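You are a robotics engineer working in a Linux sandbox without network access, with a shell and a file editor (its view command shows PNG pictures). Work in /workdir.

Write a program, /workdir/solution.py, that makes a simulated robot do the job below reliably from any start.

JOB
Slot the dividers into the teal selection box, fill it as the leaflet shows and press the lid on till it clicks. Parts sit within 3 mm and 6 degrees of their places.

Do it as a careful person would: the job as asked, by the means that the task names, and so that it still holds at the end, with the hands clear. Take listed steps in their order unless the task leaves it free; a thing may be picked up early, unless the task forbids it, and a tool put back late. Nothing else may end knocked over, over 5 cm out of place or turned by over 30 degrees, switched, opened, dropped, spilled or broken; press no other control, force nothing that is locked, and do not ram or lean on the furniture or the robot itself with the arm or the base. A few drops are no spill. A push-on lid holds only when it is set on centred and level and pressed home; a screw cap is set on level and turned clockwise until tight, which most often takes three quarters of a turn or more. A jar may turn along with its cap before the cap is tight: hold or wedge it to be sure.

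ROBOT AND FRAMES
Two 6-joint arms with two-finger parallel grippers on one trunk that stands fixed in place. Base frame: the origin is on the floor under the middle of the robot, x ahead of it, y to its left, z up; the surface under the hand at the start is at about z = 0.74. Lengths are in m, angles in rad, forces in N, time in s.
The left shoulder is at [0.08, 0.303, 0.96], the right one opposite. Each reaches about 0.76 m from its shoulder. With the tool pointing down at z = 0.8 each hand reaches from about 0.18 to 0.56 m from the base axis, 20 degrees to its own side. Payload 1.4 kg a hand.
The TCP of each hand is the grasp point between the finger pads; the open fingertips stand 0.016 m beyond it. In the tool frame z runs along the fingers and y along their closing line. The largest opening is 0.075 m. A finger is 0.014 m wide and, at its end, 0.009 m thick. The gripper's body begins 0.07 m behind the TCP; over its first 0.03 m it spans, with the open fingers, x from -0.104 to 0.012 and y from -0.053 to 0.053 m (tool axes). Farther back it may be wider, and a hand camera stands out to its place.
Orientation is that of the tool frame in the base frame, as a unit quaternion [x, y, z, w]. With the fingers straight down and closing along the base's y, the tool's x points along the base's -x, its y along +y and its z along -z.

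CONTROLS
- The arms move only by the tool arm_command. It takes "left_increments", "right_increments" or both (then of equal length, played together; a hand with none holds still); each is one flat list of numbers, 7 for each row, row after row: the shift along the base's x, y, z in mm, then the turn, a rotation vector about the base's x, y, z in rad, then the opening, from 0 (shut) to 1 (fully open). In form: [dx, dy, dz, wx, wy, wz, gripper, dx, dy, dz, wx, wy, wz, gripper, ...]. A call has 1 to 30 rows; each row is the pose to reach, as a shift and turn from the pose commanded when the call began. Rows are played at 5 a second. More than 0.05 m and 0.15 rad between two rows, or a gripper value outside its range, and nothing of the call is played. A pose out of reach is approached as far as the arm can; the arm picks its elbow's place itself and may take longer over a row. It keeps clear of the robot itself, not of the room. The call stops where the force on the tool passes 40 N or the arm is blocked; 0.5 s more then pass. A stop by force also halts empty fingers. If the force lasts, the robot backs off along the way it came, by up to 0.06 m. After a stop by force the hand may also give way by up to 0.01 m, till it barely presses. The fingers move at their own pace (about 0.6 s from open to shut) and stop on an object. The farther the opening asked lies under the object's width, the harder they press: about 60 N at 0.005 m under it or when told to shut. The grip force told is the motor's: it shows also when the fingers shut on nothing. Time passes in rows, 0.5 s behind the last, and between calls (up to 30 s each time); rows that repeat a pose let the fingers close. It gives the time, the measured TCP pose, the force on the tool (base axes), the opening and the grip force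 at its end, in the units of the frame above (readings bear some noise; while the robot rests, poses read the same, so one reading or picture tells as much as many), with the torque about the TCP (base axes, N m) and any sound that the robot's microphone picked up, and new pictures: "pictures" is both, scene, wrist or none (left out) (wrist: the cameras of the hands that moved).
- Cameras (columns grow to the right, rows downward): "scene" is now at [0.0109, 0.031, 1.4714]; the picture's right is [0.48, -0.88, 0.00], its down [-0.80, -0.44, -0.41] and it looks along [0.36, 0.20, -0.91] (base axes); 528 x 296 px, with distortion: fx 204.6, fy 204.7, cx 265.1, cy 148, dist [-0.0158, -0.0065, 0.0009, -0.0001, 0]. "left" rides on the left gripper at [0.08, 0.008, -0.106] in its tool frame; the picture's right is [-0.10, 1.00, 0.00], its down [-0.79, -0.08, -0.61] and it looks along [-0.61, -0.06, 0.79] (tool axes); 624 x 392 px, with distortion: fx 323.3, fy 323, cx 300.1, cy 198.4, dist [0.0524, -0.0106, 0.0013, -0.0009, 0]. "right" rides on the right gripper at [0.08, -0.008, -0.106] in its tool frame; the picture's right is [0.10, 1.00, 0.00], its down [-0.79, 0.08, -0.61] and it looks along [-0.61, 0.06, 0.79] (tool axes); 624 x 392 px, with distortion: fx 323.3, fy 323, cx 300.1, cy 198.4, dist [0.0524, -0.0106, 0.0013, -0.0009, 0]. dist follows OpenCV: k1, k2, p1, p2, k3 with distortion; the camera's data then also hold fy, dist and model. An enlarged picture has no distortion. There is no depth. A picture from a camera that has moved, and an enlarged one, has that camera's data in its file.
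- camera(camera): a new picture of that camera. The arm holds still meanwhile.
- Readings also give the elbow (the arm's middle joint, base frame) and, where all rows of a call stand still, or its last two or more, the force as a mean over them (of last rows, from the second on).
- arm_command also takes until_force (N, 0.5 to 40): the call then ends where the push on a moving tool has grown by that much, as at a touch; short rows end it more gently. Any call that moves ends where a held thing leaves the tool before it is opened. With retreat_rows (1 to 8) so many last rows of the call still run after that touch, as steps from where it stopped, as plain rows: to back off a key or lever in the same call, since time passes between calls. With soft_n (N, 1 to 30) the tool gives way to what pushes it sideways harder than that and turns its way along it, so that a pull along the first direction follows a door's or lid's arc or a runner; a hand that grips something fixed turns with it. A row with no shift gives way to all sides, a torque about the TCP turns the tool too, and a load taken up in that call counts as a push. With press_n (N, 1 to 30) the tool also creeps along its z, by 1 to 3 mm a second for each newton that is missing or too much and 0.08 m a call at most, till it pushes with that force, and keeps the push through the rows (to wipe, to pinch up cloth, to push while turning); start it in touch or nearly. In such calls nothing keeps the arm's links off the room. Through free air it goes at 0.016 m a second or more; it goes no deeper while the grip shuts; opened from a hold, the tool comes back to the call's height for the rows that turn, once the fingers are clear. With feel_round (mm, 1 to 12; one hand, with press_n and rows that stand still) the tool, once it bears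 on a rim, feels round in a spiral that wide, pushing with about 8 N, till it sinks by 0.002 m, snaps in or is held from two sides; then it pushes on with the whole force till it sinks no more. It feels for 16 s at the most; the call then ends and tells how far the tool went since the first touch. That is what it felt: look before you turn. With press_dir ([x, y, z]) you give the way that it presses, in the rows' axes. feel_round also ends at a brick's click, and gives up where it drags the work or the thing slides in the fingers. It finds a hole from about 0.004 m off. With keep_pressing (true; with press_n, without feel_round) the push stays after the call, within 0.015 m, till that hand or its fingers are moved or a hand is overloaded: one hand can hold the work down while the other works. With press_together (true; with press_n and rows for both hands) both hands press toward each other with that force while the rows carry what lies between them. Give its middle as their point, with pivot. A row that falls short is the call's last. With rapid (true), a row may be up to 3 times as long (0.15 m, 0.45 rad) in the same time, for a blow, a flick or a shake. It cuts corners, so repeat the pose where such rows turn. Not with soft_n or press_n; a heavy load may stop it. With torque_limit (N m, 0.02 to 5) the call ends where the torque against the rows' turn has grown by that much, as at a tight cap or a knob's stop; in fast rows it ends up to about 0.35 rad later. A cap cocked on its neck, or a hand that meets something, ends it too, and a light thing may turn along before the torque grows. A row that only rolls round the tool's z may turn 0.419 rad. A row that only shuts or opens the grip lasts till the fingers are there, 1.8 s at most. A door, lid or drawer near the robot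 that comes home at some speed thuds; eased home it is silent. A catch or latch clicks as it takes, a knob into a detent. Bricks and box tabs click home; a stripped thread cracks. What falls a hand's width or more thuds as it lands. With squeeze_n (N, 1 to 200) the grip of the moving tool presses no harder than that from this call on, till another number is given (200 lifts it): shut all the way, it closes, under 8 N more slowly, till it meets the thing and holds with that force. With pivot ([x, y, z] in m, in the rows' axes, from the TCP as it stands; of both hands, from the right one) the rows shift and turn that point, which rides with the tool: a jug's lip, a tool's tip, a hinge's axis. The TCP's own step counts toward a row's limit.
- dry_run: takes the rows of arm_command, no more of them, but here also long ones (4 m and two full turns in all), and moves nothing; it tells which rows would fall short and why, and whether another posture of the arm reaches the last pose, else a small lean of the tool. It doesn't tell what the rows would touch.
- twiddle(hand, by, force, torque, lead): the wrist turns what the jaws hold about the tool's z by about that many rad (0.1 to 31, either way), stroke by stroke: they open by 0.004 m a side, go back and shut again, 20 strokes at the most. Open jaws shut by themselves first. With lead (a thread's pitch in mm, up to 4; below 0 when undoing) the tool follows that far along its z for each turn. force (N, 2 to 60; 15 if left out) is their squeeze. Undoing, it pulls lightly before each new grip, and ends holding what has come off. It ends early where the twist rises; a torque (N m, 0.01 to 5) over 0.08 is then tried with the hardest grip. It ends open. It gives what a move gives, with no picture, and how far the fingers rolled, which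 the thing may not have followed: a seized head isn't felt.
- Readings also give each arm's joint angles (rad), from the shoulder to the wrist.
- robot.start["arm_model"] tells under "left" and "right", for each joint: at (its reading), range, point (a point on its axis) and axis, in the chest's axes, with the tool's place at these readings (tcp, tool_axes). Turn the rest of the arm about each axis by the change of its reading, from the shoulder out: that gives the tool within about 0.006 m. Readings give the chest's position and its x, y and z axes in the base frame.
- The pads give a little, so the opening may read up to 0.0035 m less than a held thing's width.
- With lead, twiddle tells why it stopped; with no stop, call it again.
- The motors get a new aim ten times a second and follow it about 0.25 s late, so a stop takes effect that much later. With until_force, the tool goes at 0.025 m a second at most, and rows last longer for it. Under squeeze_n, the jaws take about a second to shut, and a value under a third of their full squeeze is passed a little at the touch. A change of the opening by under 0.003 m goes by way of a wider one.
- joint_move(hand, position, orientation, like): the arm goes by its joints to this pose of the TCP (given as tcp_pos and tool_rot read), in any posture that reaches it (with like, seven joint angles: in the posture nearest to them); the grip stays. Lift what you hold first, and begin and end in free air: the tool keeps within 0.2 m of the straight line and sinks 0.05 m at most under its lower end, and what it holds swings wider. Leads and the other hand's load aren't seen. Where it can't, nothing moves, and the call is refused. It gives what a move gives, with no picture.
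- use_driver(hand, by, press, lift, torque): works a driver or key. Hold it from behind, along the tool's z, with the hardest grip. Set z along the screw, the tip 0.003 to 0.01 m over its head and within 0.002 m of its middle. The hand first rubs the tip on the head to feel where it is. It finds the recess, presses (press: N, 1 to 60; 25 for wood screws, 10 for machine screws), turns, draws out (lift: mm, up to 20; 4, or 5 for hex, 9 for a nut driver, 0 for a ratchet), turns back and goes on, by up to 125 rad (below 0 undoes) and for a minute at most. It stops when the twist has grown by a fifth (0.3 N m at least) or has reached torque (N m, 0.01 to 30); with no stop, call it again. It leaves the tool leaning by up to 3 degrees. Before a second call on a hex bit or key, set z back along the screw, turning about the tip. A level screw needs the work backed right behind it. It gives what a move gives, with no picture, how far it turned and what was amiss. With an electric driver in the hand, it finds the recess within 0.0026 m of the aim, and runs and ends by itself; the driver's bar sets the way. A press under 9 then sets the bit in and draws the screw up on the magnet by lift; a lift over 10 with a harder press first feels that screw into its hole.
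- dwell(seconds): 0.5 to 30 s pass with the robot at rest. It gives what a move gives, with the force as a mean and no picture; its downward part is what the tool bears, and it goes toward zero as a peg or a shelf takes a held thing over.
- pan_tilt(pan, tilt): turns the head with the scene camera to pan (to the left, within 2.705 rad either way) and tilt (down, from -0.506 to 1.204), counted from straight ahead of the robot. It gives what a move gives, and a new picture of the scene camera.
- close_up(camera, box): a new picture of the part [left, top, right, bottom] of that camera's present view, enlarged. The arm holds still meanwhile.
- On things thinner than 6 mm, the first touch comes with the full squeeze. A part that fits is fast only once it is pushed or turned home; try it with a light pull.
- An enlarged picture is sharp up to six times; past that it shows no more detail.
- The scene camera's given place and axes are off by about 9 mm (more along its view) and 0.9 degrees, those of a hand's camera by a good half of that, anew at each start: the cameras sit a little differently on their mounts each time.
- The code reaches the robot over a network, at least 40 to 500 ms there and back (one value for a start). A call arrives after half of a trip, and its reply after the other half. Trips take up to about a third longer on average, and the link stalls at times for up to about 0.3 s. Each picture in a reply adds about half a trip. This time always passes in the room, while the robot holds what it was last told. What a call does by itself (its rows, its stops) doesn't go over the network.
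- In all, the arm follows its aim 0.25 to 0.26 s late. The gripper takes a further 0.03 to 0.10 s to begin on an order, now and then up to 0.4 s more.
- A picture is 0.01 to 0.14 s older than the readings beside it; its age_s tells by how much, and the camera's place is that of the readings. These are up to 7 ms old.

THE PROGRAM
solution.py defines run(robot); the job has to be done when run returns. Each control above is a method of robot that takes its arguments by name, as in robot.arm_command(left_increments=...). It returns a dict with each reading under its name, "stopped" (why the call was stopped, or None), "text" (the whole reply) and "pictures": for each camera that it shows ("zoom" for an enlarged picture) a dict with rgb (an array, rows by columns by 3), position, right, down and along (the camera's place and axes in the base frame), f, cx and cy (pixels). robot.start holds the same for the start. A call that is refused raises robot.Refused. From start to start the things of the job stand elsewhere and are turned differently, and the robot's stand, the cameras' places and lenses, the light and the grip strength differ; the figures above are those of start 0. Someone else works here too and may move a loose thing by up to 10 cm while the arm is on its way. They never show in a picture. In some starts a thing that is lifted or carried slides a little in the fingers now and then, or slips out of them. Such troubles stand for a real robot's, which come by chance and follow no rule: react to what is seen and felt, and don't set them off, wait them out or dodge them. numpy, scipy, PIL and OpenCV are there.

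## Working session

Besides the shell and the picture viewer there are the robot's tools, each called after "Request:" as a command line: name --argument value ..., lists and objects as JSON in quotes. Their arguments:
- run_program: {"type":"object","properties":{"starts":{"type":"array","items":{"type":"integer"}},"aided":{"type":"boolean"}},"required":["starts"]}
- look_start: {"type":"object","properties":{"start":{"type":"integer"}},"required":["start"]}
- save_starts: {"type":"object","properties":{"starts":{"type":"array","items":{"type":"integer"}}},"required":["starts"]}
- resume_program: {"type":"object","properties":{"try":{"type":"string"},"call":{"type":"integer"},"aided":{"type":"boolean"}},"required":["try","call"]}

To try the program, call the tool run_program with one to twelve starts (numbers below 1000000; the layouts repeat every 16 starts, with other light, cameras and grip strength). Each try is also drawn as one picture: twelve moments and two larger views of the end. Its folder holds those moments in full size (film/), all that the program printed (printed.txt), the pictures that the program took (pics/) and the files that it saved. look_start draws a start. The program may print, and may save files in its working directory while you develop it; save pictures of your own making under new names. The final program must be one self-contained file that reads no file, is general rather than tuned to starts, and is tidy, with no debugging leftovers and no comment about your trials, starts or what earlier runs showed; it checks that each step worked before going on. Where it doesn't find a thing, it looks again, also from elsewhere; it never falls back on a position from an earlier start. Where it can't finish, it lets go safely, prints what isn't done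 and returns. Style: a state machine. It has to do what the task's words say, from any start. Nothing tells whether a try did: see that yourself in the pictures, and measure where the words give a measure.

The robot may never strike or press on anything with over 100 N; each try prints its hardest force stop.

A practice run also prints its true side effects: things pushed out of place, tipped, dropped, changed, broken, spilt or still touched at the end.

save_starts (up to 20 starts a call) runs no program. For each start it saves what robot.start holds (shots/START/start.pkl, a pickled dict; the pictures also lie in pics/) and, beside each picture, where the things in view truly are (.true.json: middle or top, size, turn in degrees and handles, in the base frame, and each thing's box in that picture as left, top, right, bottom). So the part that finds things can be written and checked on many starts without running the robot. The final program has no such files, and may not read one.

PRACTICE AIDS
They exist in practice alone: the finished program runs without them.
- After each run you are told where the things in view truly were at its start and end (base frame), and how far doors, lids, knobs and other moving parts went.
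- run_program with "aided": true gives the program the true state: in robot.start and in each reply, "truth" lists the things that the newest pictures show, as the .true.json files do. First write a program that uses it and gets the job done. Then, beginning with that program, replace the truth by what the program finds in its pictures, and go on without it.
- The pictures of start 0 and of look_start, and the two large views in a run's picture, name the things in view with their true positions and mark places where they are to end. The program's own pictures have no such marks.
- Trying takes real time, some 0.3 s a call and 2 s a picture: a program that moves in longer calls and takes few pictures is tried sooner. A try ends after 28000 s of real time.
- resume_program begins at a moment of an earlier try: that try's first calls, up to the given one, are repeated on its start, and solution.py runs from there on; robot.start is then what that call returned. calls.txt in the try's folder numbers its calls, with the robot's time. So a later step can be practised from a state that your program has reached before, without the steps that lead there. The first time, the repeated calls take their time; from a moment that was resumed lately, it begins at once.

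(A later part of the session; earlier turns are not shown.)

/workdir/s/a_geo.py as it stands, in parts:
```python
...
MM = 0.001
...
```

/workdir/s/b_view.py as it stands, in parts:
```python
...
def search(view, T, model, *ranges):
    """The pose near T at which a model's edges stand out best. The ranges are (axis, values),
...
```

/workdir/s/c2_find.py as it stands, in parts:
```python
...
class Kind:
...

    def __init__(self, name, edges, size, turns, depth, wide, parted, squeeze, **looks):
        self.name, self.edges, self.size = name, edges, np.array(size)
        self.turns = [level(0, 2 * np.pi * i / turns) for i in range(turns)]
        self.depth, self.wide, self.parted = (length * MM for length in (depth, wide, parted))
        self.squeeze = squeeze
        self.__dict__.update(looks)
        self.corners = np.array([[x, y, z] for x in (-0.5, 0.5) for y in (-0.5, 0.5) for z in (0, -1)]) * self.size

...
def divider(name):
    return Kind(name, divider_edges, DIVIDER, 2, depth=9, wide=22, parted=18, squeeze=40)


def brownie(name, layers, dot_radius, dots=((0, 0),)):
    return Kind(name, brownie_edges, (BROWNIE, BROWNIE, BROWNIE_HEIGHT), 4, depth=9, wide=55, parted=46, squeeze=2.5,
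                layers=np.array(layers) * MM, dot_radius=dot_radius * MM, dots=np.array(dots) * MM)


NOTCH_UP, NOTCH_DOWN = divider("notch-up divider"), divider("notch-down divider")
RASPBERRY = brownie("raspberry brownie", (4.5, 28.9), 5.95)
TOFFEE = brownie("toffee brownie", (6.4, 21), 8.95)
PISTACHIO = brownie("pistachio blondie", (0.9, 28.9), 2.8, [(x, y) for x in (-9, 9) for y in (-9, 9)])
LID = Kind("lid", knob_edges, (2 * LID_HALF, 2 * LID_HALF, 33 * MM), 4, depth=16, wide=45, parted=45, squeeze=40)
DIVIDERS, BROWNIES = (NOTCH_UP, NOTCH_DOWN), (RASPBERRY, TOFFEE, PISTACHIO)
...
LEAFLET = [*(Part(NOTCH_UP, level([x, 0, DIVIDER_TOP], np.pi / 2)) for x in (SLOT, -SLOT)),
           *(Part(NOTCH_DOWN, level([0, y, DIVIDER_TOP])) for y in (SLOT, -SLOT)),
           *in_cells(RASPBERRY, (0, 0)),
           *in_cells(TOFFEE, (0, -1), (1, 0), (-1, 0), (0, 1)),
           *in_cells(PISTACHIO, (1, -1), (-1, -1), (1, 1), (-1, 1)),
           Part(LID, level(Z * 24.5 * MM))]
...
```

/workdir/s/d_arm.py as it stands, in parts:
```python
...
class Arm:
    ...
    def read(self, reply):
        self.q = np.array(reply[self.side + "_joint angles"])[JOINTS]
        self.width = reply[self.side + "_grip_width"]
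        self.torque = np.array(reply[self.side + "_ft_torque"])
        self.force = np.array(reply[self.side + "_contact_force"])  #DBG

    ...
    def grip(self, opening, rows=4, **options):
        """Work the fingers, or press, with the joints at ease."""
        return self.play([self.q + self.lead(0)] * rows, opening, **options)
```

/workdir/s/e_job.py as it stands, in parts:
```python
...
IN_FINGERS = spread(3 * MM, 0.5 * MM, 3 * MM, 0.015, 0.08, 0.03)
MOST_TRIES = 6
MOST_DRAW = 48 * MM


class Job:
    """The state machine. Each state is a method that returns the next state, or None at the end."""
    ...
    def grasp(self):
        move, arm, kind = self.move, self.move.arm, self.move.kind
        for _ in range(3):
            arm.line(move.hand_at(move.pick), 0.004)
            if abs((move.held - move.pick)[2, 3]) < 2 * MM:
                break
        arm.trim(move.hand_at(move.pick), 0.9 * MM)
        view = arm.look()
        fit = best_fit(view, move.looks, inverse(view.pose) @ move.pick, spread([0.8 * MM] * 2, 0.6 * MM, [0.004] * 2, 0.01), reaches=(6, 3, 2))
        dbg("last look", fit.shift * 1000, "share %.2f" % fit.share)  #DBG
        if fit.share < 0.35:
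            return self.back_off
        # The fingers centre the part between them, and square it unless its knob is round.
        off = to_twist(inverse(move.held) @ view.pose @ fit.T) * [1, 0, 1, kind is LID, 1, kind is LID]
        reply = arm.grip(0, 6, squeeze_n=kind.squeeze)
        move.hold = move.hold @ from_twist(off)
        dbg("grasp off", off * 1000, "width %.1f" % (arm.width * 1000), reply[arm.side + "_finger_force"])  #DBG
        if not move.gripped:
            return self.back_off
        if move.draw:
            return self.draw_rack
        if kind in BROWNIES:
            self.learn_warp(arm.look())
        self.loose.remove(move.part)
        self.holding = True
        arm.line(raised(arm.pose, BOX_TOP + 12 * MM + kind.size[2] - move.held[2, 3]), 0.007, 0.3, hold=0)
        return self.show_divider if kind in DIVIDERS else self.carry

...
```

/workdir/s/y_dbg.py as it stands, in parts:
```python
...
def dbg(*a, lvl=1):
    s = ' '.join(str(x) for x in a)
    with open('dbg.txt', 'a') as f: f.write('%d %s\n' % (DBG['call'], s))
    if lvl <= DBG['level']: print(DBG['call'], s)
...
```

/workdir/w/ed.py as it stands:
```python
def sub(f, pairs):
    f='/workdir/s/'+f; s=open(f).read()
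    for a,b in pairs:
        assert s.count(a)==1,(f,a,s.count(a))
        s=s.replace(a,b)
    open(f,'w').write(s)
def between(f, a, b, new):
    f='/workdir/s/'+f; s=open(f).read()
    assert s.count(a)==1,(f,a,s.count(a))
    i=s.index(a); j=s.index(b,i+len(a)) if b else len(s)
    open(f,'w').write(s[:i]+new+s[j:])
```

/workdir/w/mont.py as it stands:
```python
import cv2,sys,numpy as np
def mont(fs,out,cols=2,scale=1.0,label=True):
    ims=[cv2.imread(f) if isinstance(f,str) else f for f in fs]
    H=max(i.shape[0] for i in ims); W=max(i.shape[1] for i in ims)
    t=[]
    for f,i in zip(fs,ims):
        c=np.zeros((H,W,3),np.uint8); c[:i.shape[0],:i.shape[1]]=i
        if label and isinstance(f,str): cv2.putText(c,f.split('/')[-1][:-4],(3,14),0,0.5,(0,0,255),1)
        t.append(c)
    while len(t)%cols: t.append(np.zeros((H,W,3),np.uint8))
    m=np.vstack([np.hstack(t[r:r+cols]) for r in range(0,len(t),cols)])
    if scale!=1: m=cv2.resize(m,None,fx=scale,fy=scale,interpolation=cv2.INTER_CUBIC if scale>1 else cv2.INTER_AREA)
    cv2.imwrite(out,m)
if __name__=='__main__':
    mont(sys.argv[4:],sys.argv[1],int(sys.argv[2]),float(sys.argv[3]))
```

```bash
cd /workdir && grep -v "confirm\|notch \[\|found\| follow \| trim \|^[0-9]* -- " runs/035_start52/dbg.txt | awk '$1>=170 && $1<=260' | tr -s ' ' | cut -c1-250; grep -h "== " runs/035_start52/dbg.txt runs/035_start50/dbg.txt runs/035_start54/dbg.txt | cut -c1-100
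```

```text
172 aim [-0.2 -0.1 0.9 3.5 -1.6 0.4] share 0.99 s 0.5
172 miss [ 0. -2.5 -2.2 -11.6 -0.5 2.4]
175 last look [-0.3 0.2 0.4 0.3 -0.2 0. ] share 0.98
176 grasp off [-0. -0. 0.2 -0. -0.3 -0. ] width 36.3 1.7
177 seek held [-0.2 -0.1 0.1 0.2 -0.9 1.6] share 0.90 n 55 w 36.3
179 held still share 0.93 of 0.90 w 36.3 f 0.9
182 held still share 0.92 of 0.90 w 36.3 f 1.6
182 box left [ 0.5 3.3 -0. 3.5 2. 7.2] share 0.81 n 88 s 2.4
182 align [ 3.2 0.5 1.1 3.8 -10.4 -2.1]
185 held still share 0.93 of 0.90 w 36.3 f 2.1
185 box left [-1. -0.4 0.7 -1.2 2.6 -2.2] share 0.80 n 91 s 2.3
185 align [-0.5 1. -0.3 15.9 12.2 -1.2]
187 box left [-0.2 0.4 -0. -0.6 1.7 0.2] share 0.75 n 80 s 0.7
187 held still share 0.92 of 0.90 w 36.3 f 1.8
187 lowered [ 0.4 0.4 1.2 0.1 0.2 -5. ] [-1.3 -1.5 2.1]
192 box left [ 0.3 1.2 -0.3 1.2 1.1 1.1] share 0.79 n 96 s 1.1
192 placed raspber [0. 0.] world [ 0.2 -0.5] -0.3 deg share 0.99
192 == 5 toffee brownie left [520.8 408.5 773.4] yaw -81>-90 pitch 0.0
196 aim [-0.2 -0.7 0.6 0.8 -5.4 -6.3] share 0.93 s 0.6
196 miss [-1.7 1.4 1.7 6.3 11.1 10.7]
198 last look [-1.1 -0. 0.4 0. -0.3 1.7] share 0.99
199 grasp off [-0.7 -0. -0.6 0. 2.5 -0. ] width 34.6 5.6
200 seek held [ -0.1 -0. 0.6 -0.4 -12. -4.6] share 0.85 n 53 w 34.6
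202 held still share 0.38 of 0.85 w 26.6 f 13.3
202 seek held [ -0.3 -0.4 -12.8 0.6 1. 8.1] share 0.88 n 58 w 26.6
203 ! stopped in row 1 (left hand): the held thing left the tool; the commanded pose is now the measured one ['stopped in row 1 (left hand): the held thing left the tool; the commanded pose is now the measured one']
203 HALTED in carry stopped in row 1 (left hand): the held thing left the tool; the commanded pose is now the measured one
203 RECOVER 0.1 [515.9 412.1 830.8]
218 square lid -6.2 deg, 395.5
218 survey ['lid', 'toffee ', 'toffee ', 'toffee ', 'toffee ', 'pistach', 'pistach', 'pistach', 'pistach']
218 == 5 toffee brownie left [519.5 408.5 773.2] yaw -81>-90 pitch 0.0
220 scout: gone
220 == 5 toffee brownie left [513.5 479.3 773.7] yaw -86>-90 pitch 0.0
224 aim [ 0.2 0.8 1. 2.6 -4.9 -3.7] share 0.95 s 0.7
224 miss [ 1.2 0.6 -1.7 1.2 3.1 2.5]
226 last look [-0.9 -1.4 -0.3 -0.1 0. -0.1] share 0.98
227 grasp off [-1. -0. 0.6 0. -4.3 0. ] width 36.4 1.6
228 seek held [ 0.4 -0.2 -0.6 0.3 -9.5 -2.4] share 0.90 n 56 w 36.4
230 held still share 0.90 of 0.90 w 36.4 f 2.0
233 held still share 0.24 of 0.90 w 36.4 f 1.6
233 seek held [-0.1 -0.1 -2.8 1.5 1.3 1.5] share 1.00 n 63 w 36.4
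233 box left [-0.7 0.4 -0.3 1.1 1.8 -3.7] share 0.82 n 80 s 1.0
233 align [ 0.1 0.9 -3.9 -3.3 -0.5 -1.4]
235 box left [ 0.1 -0.1 0.6 -2.1 -0.4 -1.3] share 0.73 n 73 s 1.0
235 held still share 0.98 of 1.00 w 36.4 f 1.0
235 lowered [ 0.3 0.7 1.1 -2.8 3. -0.1] [1.1 0.6 3. ]
241 box left [ 0.1 1.2 0.5 -0.1 1.1 3.1] share 0.75 n 74 s 2.2
241 held still share 0.98 of 1.00 w 36.4 f 2.0
241 lowered [ 0.8 -0.3 0.6 -10.6 -3.7 -1.8] [ 2.1 -0.7 -0.6]
246 box left [ 0.2 1. 0.2 0.3 0.7 -0. ] share 0.72 n 71 s 1.7
246 held still share 0.98 of 1.00 w 36.4 f 1.8
246 lowered [ 0.4 -0.9 0.8 -11.8 0.1 -0.1] [-0.6 0.4 -1.7]
249 box left [ 0.2 0.6 0.1 -0.1 0.4 -0.2] share 0.70 n 68 s 1.2
249 held still share 0.98 of 1.00 w 36.4 f 1.8
249 lowered [ 0.1 -0.6 0.9 -8.8 3.1 -0.3] [ 1. -1.3 -0.6]
254 box left [ 0.6 0.6 -1.1 0.4 0.6 1.3] share 0.86 n 96 s 1.6
254 placed toffee [ 0. -52.3] world [-0.6 -0.1] -0.0 deg share 0.96
254 == 6 toffee brownie left [345.6 467.7 773.6] yaw -27>0 pitch 0.0
258 aim [-0.4 -0.9 0.2 0.2 -6.2 2.4] share 1.00 s 0.6
258 miss [-1.6 -1.9 -1.7 -4.2 6. -1.8]
40 == 0 notch-up divider left [ 307.5 -113.8  770.6] yaw -96>-90 pitch 0.2
50 == 0 notch-up divider left [ 310.1 -114.1  770.7] yaw -96>-90 pitch 0.2
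83 == 1 notch-up divider right [ 345.3 -121.4  771.1] yaw 84>90 pitch 0.3
109 == 2 notch-down divider right [ 405.9 -126.2  770.1] yaw 84>-0 pitch 0.4
141 == 3 notch-down divider right [ 372.9 -130.9  769.7] yaw 84>-0 pitch 0.3
166 == 4 raspberry brownie left [391.4 331.9 773.2] yaw -95>-90 pitch 0.0
192 == 5 toffee brownie left [520.8 408.5 773.4] yaw -81>-90 pitch 0.0
218 == 5 toffee brownie left [519.5 408.5 773.2] yaw -81>-90 pitch 0.0
220 == 5 toffee brownie left [513.5 479.3 773.7] yaw -86>-90 pitch 0.0
254 == 6 toffee brownie left [345.6 467.7 773.6] yaw -27>0 pitch 0.0
278 == 7 toffee brownie left [422.1 492.2 772.9] yaw 6>0 pitch 0.0
323 == 8 toffee brownie left [519.4 408.4 773.2] yaw 99>90 pitch 0.0
357 == 9 pistachio blondie left [451.8 329.5 774.6] yaw -86>-90 pitch 0.2
383 == 10 pistachio blondie left [368.9 392.3 774.5] yaw -88>-90 pitch 0.0
407 == 11 pistachio blondie left [526.3 337.6 775. ] yaw 99>90 pitch 0.0
430 == 12 pistachio blondie left [446.9 426.9 775.2] yaw 68>90 pitch 0.0
460 == 13 lid right [ 557.3 -159.3  772.8] yaw -6>90 pitch 0.4
555 == 13 lid right [ 560.5 -160.3  773.9] yaw -6>90 pitch 0.4
567 == 13 lid right [ 559.1 -155.8  773.7] yaw -8>90 pitch 0.4
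40 == 0 notch-up divider right [ 274.  -212.7  770.5] yaw 103>90 pitch 0.1
67 == 1 notch-up divider right [ 237.4 -219.1  770.6] yaw -77>90 pitch 0.0
92 == 2 notch-down divider right [ 329.7 -192.4  769.4] yaw -77>0 pitch 0.1
129 == 3 notch-down divider right [ 300.1 -208.7  770.4] yaw -77>0 pitch 0.0
153 == 4 raspberry brownie left [308.4 267.1 772.7] yaw -16>0 pitch 0.0
177 == 5 toffee brownie left [468.2 298.6 773.1] yaw -107>-90 pitch 0.0
197 == 6 toffee brownie left [492.5 368.7 773.8] yaw -22>0 pitch 0.0
219 == 7 toffee brownie left [348.9 420.2 773.3] yaw -24>0 pitch 0.0
248 == 8 toffee brownie left [420.5 393.2 773.3] yaw 70>-90 pitch 0.0
313 == 9 pistachio blondie left [442.3 233.6 773.1] yaw -107>-90 pitch 0.1
340 == 10 pistachio blondie left [371.8 260.4 775.3] yaw -22>0 pitch 0.0
361 == 11 pistachio blondie left [400.9 338.6 775.6] yaw -9>0 pitch 0.0
383 == 12 pistachio blondie left [311.  341.8 774.3] yaw 16>0 pitch 0.0
409 == 13 lid right [ 472.3 -232.   773.3] yaw 5>0 pitch 0.0
40 == 0 notch-up divider right [ 330.6 -319.1  770.9] yaw -85>-90 pitch 0.0
63 == 1 notch-up divider right [ 294.1 -322.7  770.6] yaw -84>-90 pitch 0.0
87 == 2 notch-down divider right [ 393.2 -311.6  771.1] yaw -85>0 pitch 0.0
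112 == 3 notch-down divider right [ 360.  -316.8  771. ] yaw -85>0 pitch 0.0
146 == 4 raspberry brownie right [362.9  89.8 773.2] yaw -65>-90 pitch 0.0
169 == 5 toffee brownie left [494.7 217.4 773.3] yaw -78>-90 pitch 0.6
236 == 6 toffee brownie left [379.5 248.6 772.9] yaw 23>0 pitch 0.6
242 == 6 toffee brownie left [448.2 279.2 771.3] yaw 21>0 pitch 0.6
276 == 7 toffee brownie left [308.6 220.9 773.4] yaw 18>0 pitch 0.3
318 == 8 toffee brownie left [409.7 240.5 772.2] yaw -66>-90 pitch 0.3
346 == 9 pistachio blondie right [335.1 153.3 773.3] yaw 17>0 pitch 0.5
374 == 10 pistachio blondie left [440.1 119.9 776.1] yaw -68>-90 pitch 0.5
447 == 11 pistachio blondie left [500.9 145.6 773.5] yaw 25>0 pitch 0.4
478 == 12 pistachio blondie left [414.6 187.2 776.2] yaw 22>0 pitch 0.1
509 == 13 lid right [ 514.6 -363.2  773.1] yaw 90>90 pitch 0.0
553 == 13 lid right [ 512.2 -364.8  771.6] yaw 89>90 pitch 0.0
```

```bash
cd /workdir && cat > w/grips.py <<'E'
import sys,glob,re
for d in sorted(glob.glob('runs/%s_start*'%sys.argv[1])):
    try: L=open(d+'/dbg.txt').read().split('\n')
    except: continue
    out=[];cur=None
    for l in L:
        m=re.match(r'(\d+) == (\d+) (\w+) \w+ ?(left|right)?',l)
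        if m: cur=[m[3][0]+(m[4] or '?')[0],m[1],[]] if m[3][0] in 'rtp' else None; 
        if m and cur: out.append(cur)
        if cur is None: continue
        m=re.search(r'grasp off.*width ([\d.]+) ([-\d.]+)',l)
        if m: cur[2].append('%s/%s'%(m[1],m[2]))
        m=re.search(r'held still.* w ([\d.]+) f ([-\d.]+)',l)
        if m and (len(cur[2])<2 or abs(float(cur[2][-1].split('/')[0])-float(m[1]))>0.3): cur[2].append('%s/%s'%(m[1],m[2]))
    print(d[5:], ' | '.join('%s %s'%(c[0],'>'.join(c[2])) for c in out if c[2]))
E
for r in 028 030 035; do python3 w/grips.py $r; done
```

```text
028_start16 
028_start19 
028_start23 rl 35.3/10.7 | tl 36.8/12.9
028_start29 
030_start40 
030_start41 
030_start42 rl 36.5/1.5>33.4/4.3 | tl 36.2/1.5>33.3/4.3 | tl 36.7/1.6>33.1/4.9 | tl 36.5/1.5>33.2/4.3 | tl 36.5/2.0>33.1/5.1 | pl 38.4/6.5>38.4/6.1 | pl 38.0/5.8>38.0/5.4 | pl 38.8/4.0>38.8/3.7 | pl 38.0/6.5>38.0/6.0
030_start43 rl 36.7/1.4>33.5/4.6 | tl 36.7/1.8>33.1/5.1 | tl 35.5/3.0>35.6/2.0 | tl 36.0/10.0>33.9/4.2 | tl 37.0/1.2>34.0/3.7 | pl 38.8/3.7>38.8/3.9 | pl 38.4/4.3>38.4/3.9>38.7/4.3>38.4/4.0 | pl 38.1/4.8>38.1/4.9 | pl 39.3/1.8>39.3/1.6>39.6/1.8
030_start44 rl 36.8/1.2>32.7/6.0 | tl 36.4/1.6>32.6/6.2 | tl 35.7/8.0>34.7/3.2 | tl 37.0/1.7>33.8/3.9>33.3/3.7 | tl 34.2/5.3>33.8/3.4 | pl 38.0/6.5>38.0/6.8 | pl 39.3/1.4>39.3/1.7 | pl 39.0/3.0>39.0/2.4 | pl 37.9/6.0>37.9/6.5
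030_start45 rr 35.6/4.2>35.6/2.0 | tl 36.6/1.6>33.2/4.8 | tl 36.4/9.7>34.9/3.4 | tl 37.0/1.3>33.8/3.8 | tl 40.0/0.4>33.7/3.8 | pr 37.6/11.4>38.2/6.0>37.7/6.4 | pr 38.3/6.0>38.4/5.8 | pl 36.9/3.6>38.1/6.3 | pl 39.4/1.6>39.4/1.7
030_start46 
030_start47 rl 36.8/1.1>33.4/5.0 | tl 36.3/1.5>33.0/5.7 | tl 35.3/7.8>33.8/3.7 | tl 35.1/9.6>33.9/3.8 | tl 36.4/12.0>33.8/4.0 | pl 38.2/5.9>38.2/6.4 | pl 37.9/6.0>37.9/6.0 | pl 39.2/2.6>39.2/2.1 | pl 39.3/1.5>39.3/1.6
035_start49 rl 36.5/1.6>32.7/5.7 | tl 34.9/7.9>34.2/3.9 | tl 36.1/2.4>36.1/1.9 | tl 36.2/1.3>32.5/6.1 | tl 39.1/2.4>36.3/2.0 | pl 39.6/1.7>39.6/2.0 | pl 39.3/1.9>39.3/1.4>38.0/7.7 | pl 39.1/1.8>39.1/2.0 | pl 39.0/3.2>39.0/1.9
035_start50 rl 36.5/1.3>32.4/6.4 | tl 35.3/10.3>33.4/4.2 | tl 35.9/10.8>33.8/3.8 | tl 34.8/6.2>34.3/3.1 | tl 36.7/0.9>27.2/6.5 | pl 39.3/2.2>39.3/1.8 | pl 39.1/2.1>39.1/1.8 | pl 38.9/3.0>38.9/4.0 | pl 38.0/7.0>38.0/6.3
035_start51 rl 36.5/2.0>30.7/5.9 | tl 37.1/1.5>33.8/4.2 | tl 36.5/11.1>34.2/4.0>33.9/3.3 | tl 35.9/7.1>34.0/3.4 | tl 37.9/1.5>34.6/3.1 | pl 36.6/4.2>37.9/6.2 | pl 39.4/1.3>39.4/1.9 | pl 39.3/1.7>39.3/1.7 | pl 39.1/3.2>39.1/3.1
035_start52 rl 36.3/1.7>36.3/0.9 | tl 34.6/5.6>26.6/13.3 | tl 36.4/1.6>36.4/2.0 | tl 36.0/1.4>36.3/1.8 | tl 36.5/1.7>32.4/5.4 | tl 32.4/8.2>27.8/4.4>27.4/4.1 | pl 37.8/6.8>37.8/7.5 | pl 39.1/3.3>39.1/3.3 | pl 38.2/6.3>36.9/3.5>37.6/7.0 | pl 38.0/6.0>38.0/6.5
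035_start53 rl 36.7/1.2>33.5/4.5 | tl 36.6/1.3>33.3/4.7 | tl 36.3/1.7>36.3/1.7 | tl 34.8/4.7>35.1/2.4 | tl 36.7/12.6>34.0/3.8 | pl 37.8/5.9>37.8/6.1 | pl 39.1/1.6>39.1/1.6 | pl 39.3/2.2>39.3/1.3 | pl 39.1/2.7>39.1/2.3
035_start54 rr 35.7/3.5>35.3/2.1 | tl 36.9/1.7>32.5/1.1>32.0/2.4 | tl 38.5/0.7>35.1/2.7 | tl 36.7/1.6>33.3/4.5 | tl 36.5/1.0>33.5/4.7 | pr 38.8/3.6>38.8/3.0 | pl 39.3/1.8>39.3/1.4 | pl 39.5/1.7>39.5/1.6 | pl 39.2/1.7>37.6/6.6
035_start55 rl 36.7/2.1>32.6/5.6 | tl 36.3/1.7>36.3/1.4 | tl 36.2/10.7>34.9/3.0 | tl 35.8/8.4>34.0/3.7 | tl 35.2/5.3>33.6/3.9 | pl 38.9/4.3>38.9/4.4 | pl 39.6/2.0>39.6/2.0 | pl 38.5/3.9>38.5/3.6 | pl 38.0/6.3>38.0/6.0
035_start57 rl 34.7/9.0>34.2/3.7 | tl 36.5/1.2>32.6/5.8 | tl 34.2/6.5>33.4/4.3 | tl 35.3/7.5>34.3/3.4 | tl 35.3/6.1>34.5/3.4 | pl 37.7/6.5>37.7/6.1 | pl 39.3/1.9>39.3/1.4 | pl 39.3/2.2>39.3/2.2 | pl 38.4/3.4>38.4/2.7
```

```bash
cd /workdir && cat res.sh build.sh; cat s/x12.py; ls runs/035_start50/state* | tr '\n' ' '; sed -n 296,322p s/e_job.py
```

```text
#!/bin/bash
# res.sh RUN CALL [extra.py]: build a solution that goes on from a saved state
cd /workdir; ./build.sh e_job.py $3
cat >> solution.py <<P

def run(robot):
    robot = Counted(robot); DBG['call'] = $2
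    job = dbg_resume(robot, '/workdir/runs/$1/state$(printf %03d $2).pkl')
    dbg_run(job, job.choose)
P
#!/bin/bash
# build.sh [extra files]: dev build with debugging
cd /workdir/s; cat a_geo.py b_view.py c_parts.py c2_find.py d_arm.py y_dbg.py "$@" > ../solution.py

# dividers with a deliberate lengthwise error, then the lid on the otherwise empty box
_side = Job.sight_side_on
def _biased(self):
    ok = _side(self)
    b = [3.5, -3.5, 3.5, -3.5][len(self.placed)] * MM * (1 if self.box[1, 3] > 0 else -1)
    self.move.hold = self.move.hold @ frame(X * b)
    return ok
Job.sight_side_on = _biased
del LEAFLET[4:-1]
import re
_fin = Job.finish
def _finish(self):
    arm = self.arms[1]; self.park(arm)
    arm.go(hand_down([0.33, -0.2, 0.95], 1.57, 0))
    for yaw in (84, 90, 96):
        for z in (0.777, 0.8):
            xs = np.arange(0.24, 0.211, -0.001)[:29]; rows = []
            for x in xs:
                T = hand_down([x, -0.15, z], np.radians(yaw), 0)
                rows += list(np.r_[(T[:3, 3] - arm.aim[:3, 3]) / MM, turn_vector(T[:3, :3] @ arm.aim[:3, :3].T), 0.3])
            m = re.search(r'row (\d+): ([^;)]*)', self.robot.dry_run(right_increments=rows)['text'])
            x = xs[int(m.group(1)) - 1] if m else 0
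            dbg('limit', yaw, z, round(x * 1000), round(1000 * clearance(hand_down([x, -0.15, z], np.radians(yaw), 0)), 1))
    return _fin(self)
Job.finish = _finish
runs/035_start50/state040.pkl runs/035_start50/state067.pkl runs/035_start50/state092.pkl runs/035_start50/state129.pkl runs/035_start50/state153.pkl runs/035_start50/state177.pkl runs/035_start50/state197.pkl runs/035_start50/state219.pkl runs/035_start50/state248.pkl runs/035_start50/state313.pkl runs/035_start50/state340.pkl runs/035_start50/state361.pkl runs/035_start50/state383.pkl runs/035_start50/state406.pkl runs/035_start50/state409.pkl runs/035_start50/state435.pkl runs/035_start50/state438.pkl         return self.choose

    def sweep(self):
        """Look over the table with the hands' cameras for a part that the head doesn't see."""
        for y, yaw in ((0.38, 0.2), (0.14, 0.0), (0.2, -0.9), (-0.2, 0.9), (-0.14, 0.0), (-0.38, -0.2)):
            arm, T = self.arms[y < 0], hand_down([0.27, y, 0.93], yaw)
            if arm.reaches(T):
                self.engage(arm)
                arm.go(T, opening=FULL_OPENING)
                self.take_stock([arm.look()], *WORK_AREA, [self.goal.kind])
                if any(part.kind is self.goal.kind for part in self.loose):
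                    break
        return self.choose

    # -- states: fetching a part

    def choose(self):
        goal = self.goal
        dbg_state(self)  #DBG
        due = {place for place in self.placed if place.kind not in DIVIDERS} - self.audited
        if due and (goal is None or goal.kind is LID):
            return self.audit
        if goal is None:
            return self.finish
        if not self.again("choose", 3 * MOST_TRIES):
            return self.give_up
        parts = [part for part in self.loose if part.kind is goal.kind]
```

```bash
cd /workdir && cp -r s s_bak_035 && python3 - <<'E'
import sys; sys.path.insert(0,'w')
from ed import *
sub('c2_find.py',[
("def __init__(self, name, edges, size, turns, depth, wide, parted, squeeze, **looks):","def __init__(self, name, edges, size, turns, depth, wide, parted, shut=0, **looks):"),
("""        self.depth, self.wide, self.parted = (length * MM for length in (depth, wide, parted))
        self.squeeze = squeeze
""","""        self.depth, self.wide, self.parted, self.shut = (length * MM for length in (depth, wide, parted, shut))
"""),
("depth=9, wide=22, parted=18, squeeze=40)","depth=9, wide=22, parted=18)"),
("def brownie(name, layers, dot_radius, dots=((0, 0),)):","def brownie(name, shut, layers, dot_radius, dots=((0, 0),)):"),
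("parted=46, squeeze=2.5,","parted=46, shut=shut,"),
('brownie("raspberry brownie", (','brownie("raspberry brownie", 35, ('),
('brownie("toffee brownie", (','brownie("toffee brownie", 35, ('),
('brownie("pistachio blondie", (','brownie("pistachio blondie", 38.3, ('),
("wide=45, parted=45, squeeze=40)","wide=45, parted=45)"),
])
sub('e_job.py',[("reply = arm.grip(0, 6, squeeze_n=kind.squeeze)","reply = arm.grip(kind.shut, 6, squeeze_n=SQUEEZE)"),
("MOST_TRIES = 6\n","MOST_TRIES = 6\nSQUEEZE = 40\n")])
E
cat > s/x13.py <<'E'

_rep = dbg_reply
def dbg_reply(arm, r):
    _rep(arm, r)
    if arm.opening < 0.04: dbg('G %.1f: w %.1f f %.1f' % (arm.opening * 1000, arm.width * 1000, r[arm.side + '_finger_force']))
_grasp = Job.grasp
def grasp(self):
    global SQUEEZE
    SQUEEZE = 40 if len(self.placed) % 2 or self.move.kind not in BROWNIES else 200
    dbg('G squeeze', SQUEEZE)
    return _grasp(self)
Job.grasp = grasp
del LEAFLET[-1]
E
./res.sh 035_start50 153 x13.py; grep -n "^153 " runs/035_start50/calls.txt
```

```text
153:153 335.0 s camera
```

Request:
resume_program --try "035_start50" --call 153

```text
start 50: the program crashed; ended at 335 s after 1 calls; force stops 0; side effects: none; picture: runs/036_start50/film.png
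truly, at the start (base frame, m): cream divider middle [0.233, -0.203, 0.759], turned -77.0 degrees; cream divider middle [0.266, -0.195, 0.759], turned -77.0 degrees; cream divider middle [0.298, -0.188, 0.759], turned -77.0 degrees; cream divider middle [0.33, -0.18, 0.759], turned -77.0 degrees; raspberry brownie middle [0.301, 0.283, 0.759], turned 165.0 degrees; toffee brownie middle [0.344, 0.434, 0.759], turned -114.0 degrees; toffee brownie middle [0.415, 0.408, 0.759], turned -109.0 degrees; toffee brownie middle [0.487, 0.381, 0.759], turned -112.0 degrees; toffee brownie middle [0.462, 0.315, 0.759], turned -107.0 degrees; pistachio blondie middle [0.307, 0.356, 0.759], turned -74.0 degrees; pistachio blondie middle [0.396, 0.353, 0.759], turned 171.0 degrees; pistachio blondie middle [0.366, 0.274, 0.759], turned -112.0 degrees; pistachio blondie middle [0.438, 0.248, 0.759], turned -107.0 degrees; clear lid middle [0.463, -0.215, 0.756], turned 5.0 degrees; brownie tray middle [0.391, 0.341, 0.745], turned -110.0 degrees; teal selection box middle [0.34, 0.035, 0.765], turned -90.0 degrees
truly, at the end (base frame, m): cream divider middle [0.314, 0.035, 0.761], turned 89.0 degrees; cream divider middle [0.367, 0.035, 0.761], turned -91.0 degrees; cream divider middle [0.34, 0.009, 0.761], turned -1.0 degrees; cream divider middle [0.34, 0.064, 0.776], turned 1.0 degrees; raspberry brownie middle [0.301, 0.283, 0.759], turned 165.0 degrees; toffee brownie middle [0.344, 0.434, 0.759], turned -114.0 degrees; toffee brownie middle [0.415, 0.408, 0.759], turned -109.0 degrees; toffee brownie middle [0.487, 0.381, 0.759], turned -112.0 degrees; toffee brownie middle [0.462, 0.315, 0.759], turned -107.0 degrees; pistachio blondie middle [0.307, 0.356, 0.759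], turned -74.0 degrees; pistachio blondie middle [0.396, 0.353, 0.759], turned 171.0 degrees; pistachio blondie middle [0.366, 0.274, 0.759], turned -112.0 degrees; pistachio blondie middle [0.438, 0.248, 0.759], turned -107.0 degrees; clear lid middle [0.463, -0.215, 0.756], turned 5.0 degrees; teal selection box middle [0.34, 0.035, 0.765], turned -91.0 degrees; divider rack middle [0.288, -0.19, 0.748], turned -80.0 degrees
Traceback (most recent call last):
  File "solution.py", line 1809, in run
    job = dbg_resume(robot, '/workdir/runs/035_start50/state153.pkl')
  File "solution.py", line 1019, in dbg_resume
    job.loose = [Part(kinds[n], T) for n, T in d['loose']]; job.placed = {}; job.fresh_start = job.survey
                      ~~~~~^^^
KeyError: 'lid'
```

```bash
cd /workdir && grep -v "confirm\|notch \[\|found\| follow \| trim \|^[0-9]* -- " runs/035_start50/dbg.txt | awk '$1>=92 && $1<=155' | tr -s ' ' | cut -c1-150; ls runs/035_start50/fit15[0-3]*; ls runs/036_start50 runs/036_start50/pics; diff <(head -153 runs/035_start50/calls.txt) <(head -153 runs/036_start50/calls.txt) | head
```

```text
92 box right [ 2.1 -0.1 -0.5 0.3 -2.2 -3.5] share 0.96 n 131 s 2.3
92 placed notch-u [-26. 0.] world [-0.7 0.4] 0.2 deg share 0.85
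92 == 2 notch-down divider right [ 329.7 -192.4 769.4] yaw -77>0 pitch 0.1
96 aim [ 0.8 0.4 0.9 2.2 -1. -5.4] share 1.00 s 0.6
96 miss [-0.5 -0.5 -1.4 -1.9 0.3 7.9]
98 last look [-0.3 0.3 -0.2 0. 0.9 -0.5] share 0.98
99 grasp off [-0.1 0. 0.1 0. -2.3 -0. ] width 1.8 36.2
103 held [ 0. 0. 0. -2.3 0. 1.7] share 0.57 n 13 w 1.8
103 box right [ 0.9 1.1 0.7 3.6 -3. 3.3] share 0.98 n 138 s 1.2
104 head box [ 0.5 0.1 0.3 0.3 0.2 -0.3] share 0.79
104 side on [ 0.2 0.2 -2.3 -0.4 -28.1 -0.4] share 1.00 n 61
107 held [ 0. 0.2 0. -3.8 0.1 -14.8] share 0.58 n 14 w 1.8
107 box right [ 1.4 -0.1 -0.2 0. -1.7 -0.2] share 0.88 n 112 s 1.1
107 align [ -0.5 2.9 2.8 8.3 -6.3 -13.8]
113 held [ 0. 0.1 0. -7.9 0.1 -4.9] share 0.79 n 19 w 1.8
113 box right [-0.2 1.3 0.8 1.9 -0.5 4.6] share 0.88 n 112 s 2.1
113 align [ 0.3 -1.1 -0. -16.6 -6.4 -10.5]
121 held [-0. 0. 0. -4.1 0. 0.1] share 0.83 n 20 w 1.8
121 box right [-0.1 1.3 0.2 1.9 -0.2 1.7] share 0.88 n 111 s 1.8
121 align [ 0.8 0.8 -0.5 -8.7 -5. 0.4]
122 dipped [ 0.2 -0.5 -0.6 -3. 2. 0.8] [-0.6 0.1 3.1] torque 0.00
124 box right [-0.3 0.5 -0.1 -0.2 1.6 3. ] share 0.93 n 90 s 0.9
124 lowered [-0.4 0.9 0.5 -2. -2.3 1.2] [0. 0. 6.9]
129 box right [ 1.6 0. -0.2 1.2 -2.3 1.4] share 0.88 n 111 s 1.7
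129 placed notch-d [ 0. 26.] world [1. 1.2] 0.2 deg share 0.79
129 == 3 notch-down divider right [ 300.1 -208.7 770.4] yaw -77>0 pitch 0.0
133 aim [-0.7 0.7 0.4 1.1 1.3 1.3] share 1.00 s 0.4
133 miss [ 0.5 -3.2 -3.2 -19.6 -4.6 1. ]
136 last look [ 0.6 1. 0.5 0. -1.4 -4.7] share 0.98
137 grasp off [ 0.3 -0. 1.5 -0. -7.5 -0. ] width 1.7 35.5
141 held [ 0. 0.1 0. -8.2 0.1 -7.7] share 0.95 n 21 w 1.6
141 box right [-0. -0.3 0.9 -0.2 0.1 3.2] share 0.97 n 131 s 1.3
142 head box [ 0.4 0.3 0.3 -0. 0.1 0.6] share 0.82
142 side on [ 2.5 0.3 -3.1 1.2 5.1 0.2] share 1.00 n 60
145 held [ 0. 0.1 0. -3.2 0. -0.6] share 0.83 n 19 w 1.6
145 box right [-0.7 0.1 -0.7 -0.2 1.6 3.4] share 0.88 n 115 s 0.9
145 align [-0.4 -0.5 -0.4 -4.4 -0.8 3. ]
146 dipped [ 0.3 0.2 1.5 1.9 -0.3 -0.9] [-1.7 -0.9 1.7] torque 0.03
148 box right [-0.1 0.9 0.3 2.6 -0.6 4.3] share 0.85 n 88 s 1.2
148 lowered [-0.6 -0.2 -0.3 -3.4 -1.8 0.9] [0.4 0. 5. ]
153 box right [-0.4 -0.4 -1. -1.6 1.2 3.3] share 0.94 n 116 s 1.2
153 placed notch-d [ 0. -26.] world [0.3 0.1] 0.1 deg share 0.78
153 == 4 raspberry brownie left [308.4 267.1 772.7] yaw -16>0 pitch 0.0
runs/035_start50/fit153_125.jpg
runs/035_start50/fit153_126.jpg
runs/036_start50:
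calls.txt
film
film.png
pics
printed.txt
solution.py

runs/036_start50/pics:
181_right.json
181_right.png
5,153c5,153
< 5 8.7 s pan_tilt
< 6 9.3 s close_up
< 7 15.3 s arm_command
< 8 15.4 s camera
< 9 18.7 s arm_command
< 10 18.8 s camera
< 11 21.6 s arm_command
< 12 21.7 s camera
< 13 25.0 s arm_command
```

```bash
cd /workdir && head -12 runs/035_start50/calls.txt; echo; head -8 runs/036_start50/calls.txt; tail -3 runs/036_start50/calls.txt; sed -n 150,156p runs/035_start50/calls.txt; tail -2 runs/035_start50/calls.txt; tail -2 runs/035_start50/dbg.txt
```

```text
1 0.9 s joint_move
2 3.2 s arm_command
3 4.1 s joint_move
4 7.5 s arm_command
5 8.7 s pan_tilt
6 9.3 s close_up
7 15.3 s arm_command
8 15.4 s camera
9 18.7 s arm_command
10 18.8 s camera
11 21.6 s arm_command
12 21.7 s camera

1 0.9 s joint_move
2 3.2 s arm_command
3 4.1 s joint_move
4 7.5 s arm_command
5 8.6 s pan_tilt
6 9.2 s close_up
7 15.2 s arm_command
8 15.3 s camera
152 333.8 s arm_command
153 334.0 s camera
154 335.2 s dwell
150 332.7 s arm_command
151 333.6 s joint_move
152 334.9 s arm_command
153 335.0 s camera
154 337.4 s arm_command
155 342.0 s arm_command
156 345.3 s arm_command
437 840.0 s arm_command
438 840.1 s close_up
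438 -- choose
438 -- finish
```

```bash
cd /workdir && sed -i '$d' s/x13.py && ./build.sh e_job.py x13.py && grep -v "confirm\|notch \[\|found\| follow \| trim \|^[0-9]* -- " runs/035_start53/dbg.txt | awk '$1<=200' | tr -s ' ' | cut -c1-130 | head -150
```

```text
6 scene box [-19.2 -9.7 32.5 -24.7 -36.5 -14.6] share 0.74
18 mount left [-1.5 -0.4 -6.1 -4.2 -9.4 4.7] share 1.00
18 cal left [ 38. -0.2 -2.3 -26.6 -11.3 -14.5] share 0.89 s 2.2
18 cal left [ 2.2 2.7 -0.7 -4.5 -0.3 0.4] share 0.85 s 1.4
18 cal left [-0.3 1. -0.3 2.4 -0. -0. ] share 0.87 s 0.6
18 cal left [-0.4 -0.1 0.4 0.8 -3.8 5.9] share 1.00 s 1.2
18 cal left [ 0.4 -0.6 -0.1 -3.2 2. 0.5] share 0.83 s 0.6
18 cal left [ 3. -1.5 0.6 -0.3 -6.9 1.2] share 0.83 s 2.0
31 mount right [ 4.6 -5.8 -15.7 4. -7.7 3.3] share 1.00
31 cal right [40.6 12. 0.9 6.9 -1.3 29. ] share 0.84 s 2.8
31 cal right [-0.3 -2.7 -0.6 -4. 6.7 0.2] share 0.88 s 1.2
31 cal right [-0.2 1.7 0.9 1.1 0.2 -1.1] share 0.86 s 1.1
31 cal right [ 1. 0.8 -0.6 -4.6 -5. -4.5] share 0.84 s 1.5
31 cal right [ 0.3 -1.5 -0.5 -5.8 -0.5 -1. ] share 0.96 s 0.8
31 cal right [0.5 0.3 0.7 3.5 0.8 0.5] share 0.96 s 0.8
40 survey ['notch-u', 'notch-u', 'notch-d', 'notch-d', 'toffee ']
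40 == 0 notch-up divider left [ 267.9 -136.7 769.8] yaw -90>-90 pitch 0.3
44 aim [ 0.4 -7.5 0.5 -4.2 -1.6 12.5] share 0.28 s 1.9
44 BACK OFF
46 == 0 notch-up divider left [ 251. -159.6 770.5] yaw -91>-90 pitch 0.3
51 aim [-0.6 -1.2 -0.6 -1.1 1.3 1.1] share 0.97 s 0.3
51 miss [0.1 2. 1.7 1.8 3.2 1.2]
57 last look [ 0. -0.7 0.1 -0. 0.2 3.3] share 0.33
57 BACK OFF
59 == 0 notch-up divider left [ 298.4 -136.2 769.9] yaw -90>-90 pitch 0.3
64 aim [ 0.1 -4.6 -0. -1.8 0.2 -4.4] share 0.33 s 1.2
64 BACK OFF
66 == 0 notch-up divider left [ 253.1 -160.3 770.6] yaw -91>-90 pitch 0.3
71 aim [-0.5 -1.7 -0.3 -1. 0.8 -0.3] share 0.97 s 0.5
71 miss [-1.2 0.7 0.6 -4.1 4.6 7.5]
73 last look [ 0.3 -0. 0.4 0. -1.7 -1.4] share 0.89
74 grasp off [ 1. -0. 1.2 0. -3.4 0. ] width 14.9 35.8
74 BACK OFF
76 == 0 notch-up divider left [ 252.5 -162.9 771.5] yaw -91>-90 pitch 0.3
81 aim [-0.4 -1.1 -0.3 -0.5 0.7 1.3] share 0.97 s 0.4
81 miss [ 2.2 3.7 2.2 6.3 -6.5 0.8]
85 last look [ 0.2 0.4 0.2 0. -0.9 -1.8] share 0.87
86 grasp off [-0.6 0. -1. 0. 8.1 0. ] width 2.0 33.0
89 held [ 0. -0.1 0. 2.1 0. -0.2] share 0.96 n 27 w 2.0
89 box left [ 0.9 -1.6 1.4 -2.9 -3. -2.7] share 0.80 n 125 s 1.3
90 head box [-0.1 0.2 -0.2 -1. -0.9 1.4] share 0.48
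90 side on [-1.6 0.8 9.6 7.9 -9.5 -0.4] share 0.85 n 44
93 held [ -0. 0.3 -0.1 -3.6 -0.2 -11.1] share 0.80 n 20 w 2.0
93 box left [-0. -0.6 -0.3 -1. 1.9 -0.2] share 0.80 n 119 s 0.8
93 align [ -1. -1.9 0.2 -6.3 5.8 -12.1]
97 held [ 0. 0.2 -0. -5.5 -0.1 2.2] share 0.88 n 22 w 2.0
97 box left [ 0.3 -0.4 0.7 -1.4 -0.5 -2.4] share 0.79 n 117 s 1.7
97 align [-0.1 -0.3 0.5 -4.3 6.1 4.4]
98 dipped [ 0.1 0.5 -1.1 2.5 -5.5 3.5] [-0.1 -0.9 2.4] torque 0.15
100 box left [-0.7 1.2 -1.4 1.4 4.4 2.2] share 0.80 n 112 s 1.7
100 lowered [ 3.2 0.9 8.3 9. -6. -5.1] [-1.9 2.2 11.2]
100 RECOVER 2.0 [379. 78. 779.2]
105 held [ 0. 0.2 -0. -3.2 -0.1 3. ] share 0.96 n 24 w 2.0
105 box left [ 0.9 -2. 0.8 -4.6 -2.9 -1. ] share 0.81 n 123 s 1.9
106 head box [-0.2 -0.1 -0.2 -1. -1.1 1.9] share 0.40
106 side on [-4.9 0.2 1.1 6. -2.5 -1. ] share 0.90 n 45
109 held [ 0. 0.2 -0. -4.3 -0.1 0.5] share 0.96 n 24 w 2.0
109 box left [-0. 0.1 -0.6 1.4 0.5 -1.9] share 0.82 n 118 s 1.3
109 align [ 2.2 1.6 1.6 6.2 -6.4 -0.6]
116 held [ 0. 0.1 -0. -2.7 -0.1 1.2] share 0.96 n 24 w 2.0
116 box left [ 0.1 -1.1 1. -2.9 -1.5 -5.3] share 0.81 n 116 s 2.8
116 align [1. 0.8 2.8 3.6 6. 3. ]
119 held [ 0. 0.1 -0. -1.9 -0. 2.9] share 0.96 n 24 w 2.0
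119 box left [-0.4 -0.4 0.2 -0.5 0.4 -2.8] share 0.81 n 118 s 1.3
119 align [0.3 0.9 2.6 0.4 6.8 1.5]
120 dipped [ 4.8 2.9 8.9 7.1 -22.5 -3.5] [-0.5 0.4 7. ] torque -0.10
123 held [ 0. 0.1 -0. -6.5 -0.1 -8.2] share 0.96 n 25 w 2.0
123 box left [ 0.6 1.1 -0.3 2.1 0.5 5.5] share 0.77 n 113 s 2.1
123 align [ 2.4 -1.2 -0.4 -11.2 -2.8 -16. ]
127 held [ 0. 0. -0. -2.2 -0.1 -0.4] share 1.00 n 26 w 2.0
127 box left [-0.2 0.5 -0.6 1.3 1.9 2.3] share 0.79 n 115 s 1.0
127 align [0.6 0.3 0.9 7.8 5.2 2.4]
128 dipped [ 0.2 0.9 5.2 2.5 -7.6 5.3] [-1.7 1. 7. ] torque -0.10
131 held [ 0. 0. -0. -2.6 -0.1 -3.5] share 1.00 n 25 w 2.0
131 box left [ 0.1 0.9 -0.2 1.2 1.1 3.3] share 0.81 n 118 s 1.5
131 align [ 0.6 0.8 0.8 0.1 4.1 -4.4]
138 held [ 0. 0. -0. -0.3 -0. -1.2] share 1.00 n 25 w 2.0
138 box left [ 0.6 -0.3 0.7 -1.9 -1.7 -1. ] share 0.77 n 113 s 2.1
138 align [ 0.4 -0.2 1. -2. 6.8 -0.2]
139 dipped [ 0.9 0.6 0.4 0.9 -1.9 0.6] [-0.3 -0.2 4.1] torque 0.15
141 box left [-0. 1.3 -1.8 2.7 1.8 1.1] share 0.81 n 111 s 2.5
141 lowered [ 2.6 2.1 21.1 11.3 -2. -1.7] [-0.7 0.4 17. ]
141 RECOVER 2.0 [379.7 78.7 791.1]
146 held [-0. -0. 0. 0.4 -0. 2.6] share 0.96 n 24 w 2.0
146 box left [-0.8 -0.8 0.8 -0.7 -1. -7.5] share 0.81 n 120 s 2.2
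147 head box [-0.2 0.9 0.3 -0.2 -0.3 3.1] share 0.54
147 side on [ -2.3 0.1 0.1 4.3 -182.8 -0.5] share 0.72 n 34
150 held [ 0. -0.1 0. 11.2 0.2 9.4] share 1.00 n 25 w 2.0
150 box left [-0.5 0.3 0.4 0.6 1.1 -1.1] share 0.75 n 105 s 0.9
150 align [-0.5 -0.1 -1.3 9.6 4. 9.1]
157 held [-0. -0.1 0. 5.1 0.1 2. ] share 0.96 n 24 w 2.0
157 box left [ 0.9 0.2 0.7 -0.4 -2.1 0. ] share 0.76 n 109 s 2.0
157 align [-0.1 -1.6 -0.9 6.2 -0.7 0.8]
161 held [-0. -0. 0. 2.1 0. -2.2] share 0.96 n 24 w 2.0
161 box left [ 0.7 0.7 0.1 0.6 -0.2 3. ] share 0.77 n 110 s 1.8
161 align [ 1. 0.1 -1. 15.2 -6.1 -0.5]
162 dipped [ 2.9 -0.5 -1.3 3.9 -3.9 -7.8] [-2.9 -0.3 2. ] torque 0.13
164 box left [-1.1 0.8 -1. 4.1 3.2 -3.7] share 0.76 n 84 s 1.8
164 lowered [ 1.9 1.2 9.1 9.3 -4.2 4.1] [ 0.9 -1.3 10.7]
169 box left [ 0.9 -0.4 0.4 -0.2 -3.2 -2.2] share 0.80 n 105 s 1.0
169 placed notch-u [26. 0.] world [ 0.9 -0.5] -0.1 deg share 0.97
169 == 1 notch-up divider right [ 287.7 -166.7 769.9] yaw 89>90 pitch 0.3
175 aim [ 1. -1.8 0.5 -1.8 -2.8 1.5] share 1.00 s 0.5
175 miss [-0.8 2. -1.7 5.9 5.8 -2.2]
178 last look [-0.2 -1.6 -0.3 -0. 0.6 -4.2] share 1.00
179 grasp off [-0.5 -0. 1.2 0. 4.5 -0. ] width 1.9 33.3
182 held [ 0. 0. 0. -6.4 0.1 -6.4] share 0.44 n 11 w 1.9
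182 box right [0.4 2.1 0.6 3.3 0.5 0.8] share 0.97 n 151 s 1.5
183 head box [-0.4 0.6 0.1 -0. -0.4 1.2] share 0.51
183 side on [ 9.4 -0.5 6.7 -4.1 -0.3 0.1] share 0.84 n 46
186 held [ 0. -0.1 -0. 9.2 -0.1 4.8] share 0.81 n 21 w 1.9
186 box right [-0.8 1.4 0.1 0.4 -0.1 0.2] share 0.93 n 137 s 1.2
186 align [-4.7 2.6 -1.4 23.5 15.2 4.4]
191 held [ 0. -0.1 -0. 4.6 -0.1 -1. ] share 0.81 n 21 w 1.9
191 box right [ 1.1 -0.7 -0.4 -1.8 -1.5 -3.6] share 0.86 n 120 s 1.7
191 align [ 1.1 0.5 -0.2 8.1 -2.8 -0.1]
195 held [ 0. -0.1 -0. 1.5 -0. -1.1] share 0.85 n 22 w 1.9
195 box right [ 0.4 -0. -0.2 -0.3 -0.8 -0.5] share 0.87 n 124 s 0.8
195 align [ 0.8 0. 1. 8. 0.2 -0.6]
196 dipped [ 1.6 0.1 10.6 -7.5 -2.7 -0. ] [-0.3 -1.4 7.2] torque 0.33
199 held [-0. -0. 0. -5.5 0.1 -5.3] share 1.00 n 23 w 1.9
199 box right [ 0.4 0.3 0.5 0.7 -2.3 0.8] share 0.85 n 117 s 0.9
199 align [-1.7 1.1 -0.5 -4. 4.7 -4. ]
```

```bash
cd /workdir && ls runs/035_start53/fit006* runs/035_start53/fit090* ; grep -h "scene box" runs/03[05]_*/dbg.txt runs/02[5-9]*/dbg.txt; python3 w/mont.py /tmp/a.png 2 0.7 runs/035_start53/fit006* runs/035_start53/fit090*
```

```text
runs/035_start53/fit006_001.jpg
runs/035_start53/fit090_108.jpg
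runs/035_start53/fit090_109.jpg
6 scene box [ 6.5  0.8 -7.6 -2.  -6.9  3.2] share 0.88
6 scene box [ 1.9  0.9  6.4  1.  -2.  -8.5] share 0.88
6 scene box [ 4.7  0.   1.5  0.6 -9.4 -8.8] share 0.97
6 scene box [  2.5   0.5   4.9  -5.4 -10.4  -0.7] share 1.00
6 scene box [ 6.3 -0.9 -5.6  2.1 -2.1 -7. ] share 0.90
6 scene box [  3.6   1.5   4.1 -13.2   2.4  -1.6] share 1.00
6 scene box [ 6.9 -1.9 -5.2 20.7 -3.4  2.6] share 1.00
6 scene box [ 2.5 -2.2  3.4 -2.4 -8.9 -4.2] share 0.93
6 scene box [ 9.9 -0.2 -7.6 -0.1 -7.1  9.8] share 0.87
6 scene box [  9.1  -0.9 -11.7 -10.6  -1.9   2.7] share 0.87
6 scene box [ 4.1 -0.  -1.2 10.8  4.  -0.2] share 0.88
6 scene box [-2.3 -3.4 11.1  4.5 -3.1  0.6] share 0.96
6 scene box [-19.2  -9.7  32.5 -24.7 -36.5 -14.6] share 0.74
6 scene box [ 10.5  -3.7 -11.2   9.7  20.7   1.7] share 1.00
6 scene box [ 4.3 -0.2 -0.1 -0.2  3.8 -5.8] share 1.00
6 scene box [ 8.1  0.5 -6.7  6.6 15.2  7.2] share 0.88
6 scene box [  1.1  -1.    1.1  -4.   10.4 -14.6] share 0.97
6 scene box [  0.1  -3.3  -1.1  -5.7 -19.7  -2.7] share 0.56
6 scene box [ 1.6 -0.9  4.4 -3.4  9.6 -1.1] share 1.00
6 scene box [ 2.4  0.9  5.7 10.1 -7.7  3.7] share 1.00
6 scene box [  1.2  -0.9   0.9  -3.   10.3 -14.1] share 0.97
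6 scene box [ 16.    1.  -27.4   0.7   4.1  -1.6] share 0.88
6 scene box [ 1.6 -0.8  4.6 -3.1  9.4 -1.4] share 1.00
6 scene box [ 2.4  0.8  5.7 10.2 -7.7  5.4] share 1.00
6 scene box [ -1.2  -1.8   7.3  -8.   10.9 -10.5] share 0.87
6 scene box [ 1.3 -0.8  7.2 -3.9 -4.1  2.2] share 0.88
6 scene box [ 5.2 -0.4 -5.5 -7.7 -1.8 17.2] share 0.88
6 scene box [-1.1 -0.4  9.7 14.5  0.7  7.8] share 0.88
6 scene box [ 9.4 -0.3 -8.8 -5.6 12.3 -0.9] share 1.00
6 scene box [-1.6 -2.2 12.  -7.5 -3.9  1.2] share 0.85
6 scene box [ 7.9 -1.9 -6.8  2.3  2.8 -9.1] share 1.00
6 scene box [ -6.3   2.7  18.7  -2.4  -8.2 -12.3] share 1.00
```

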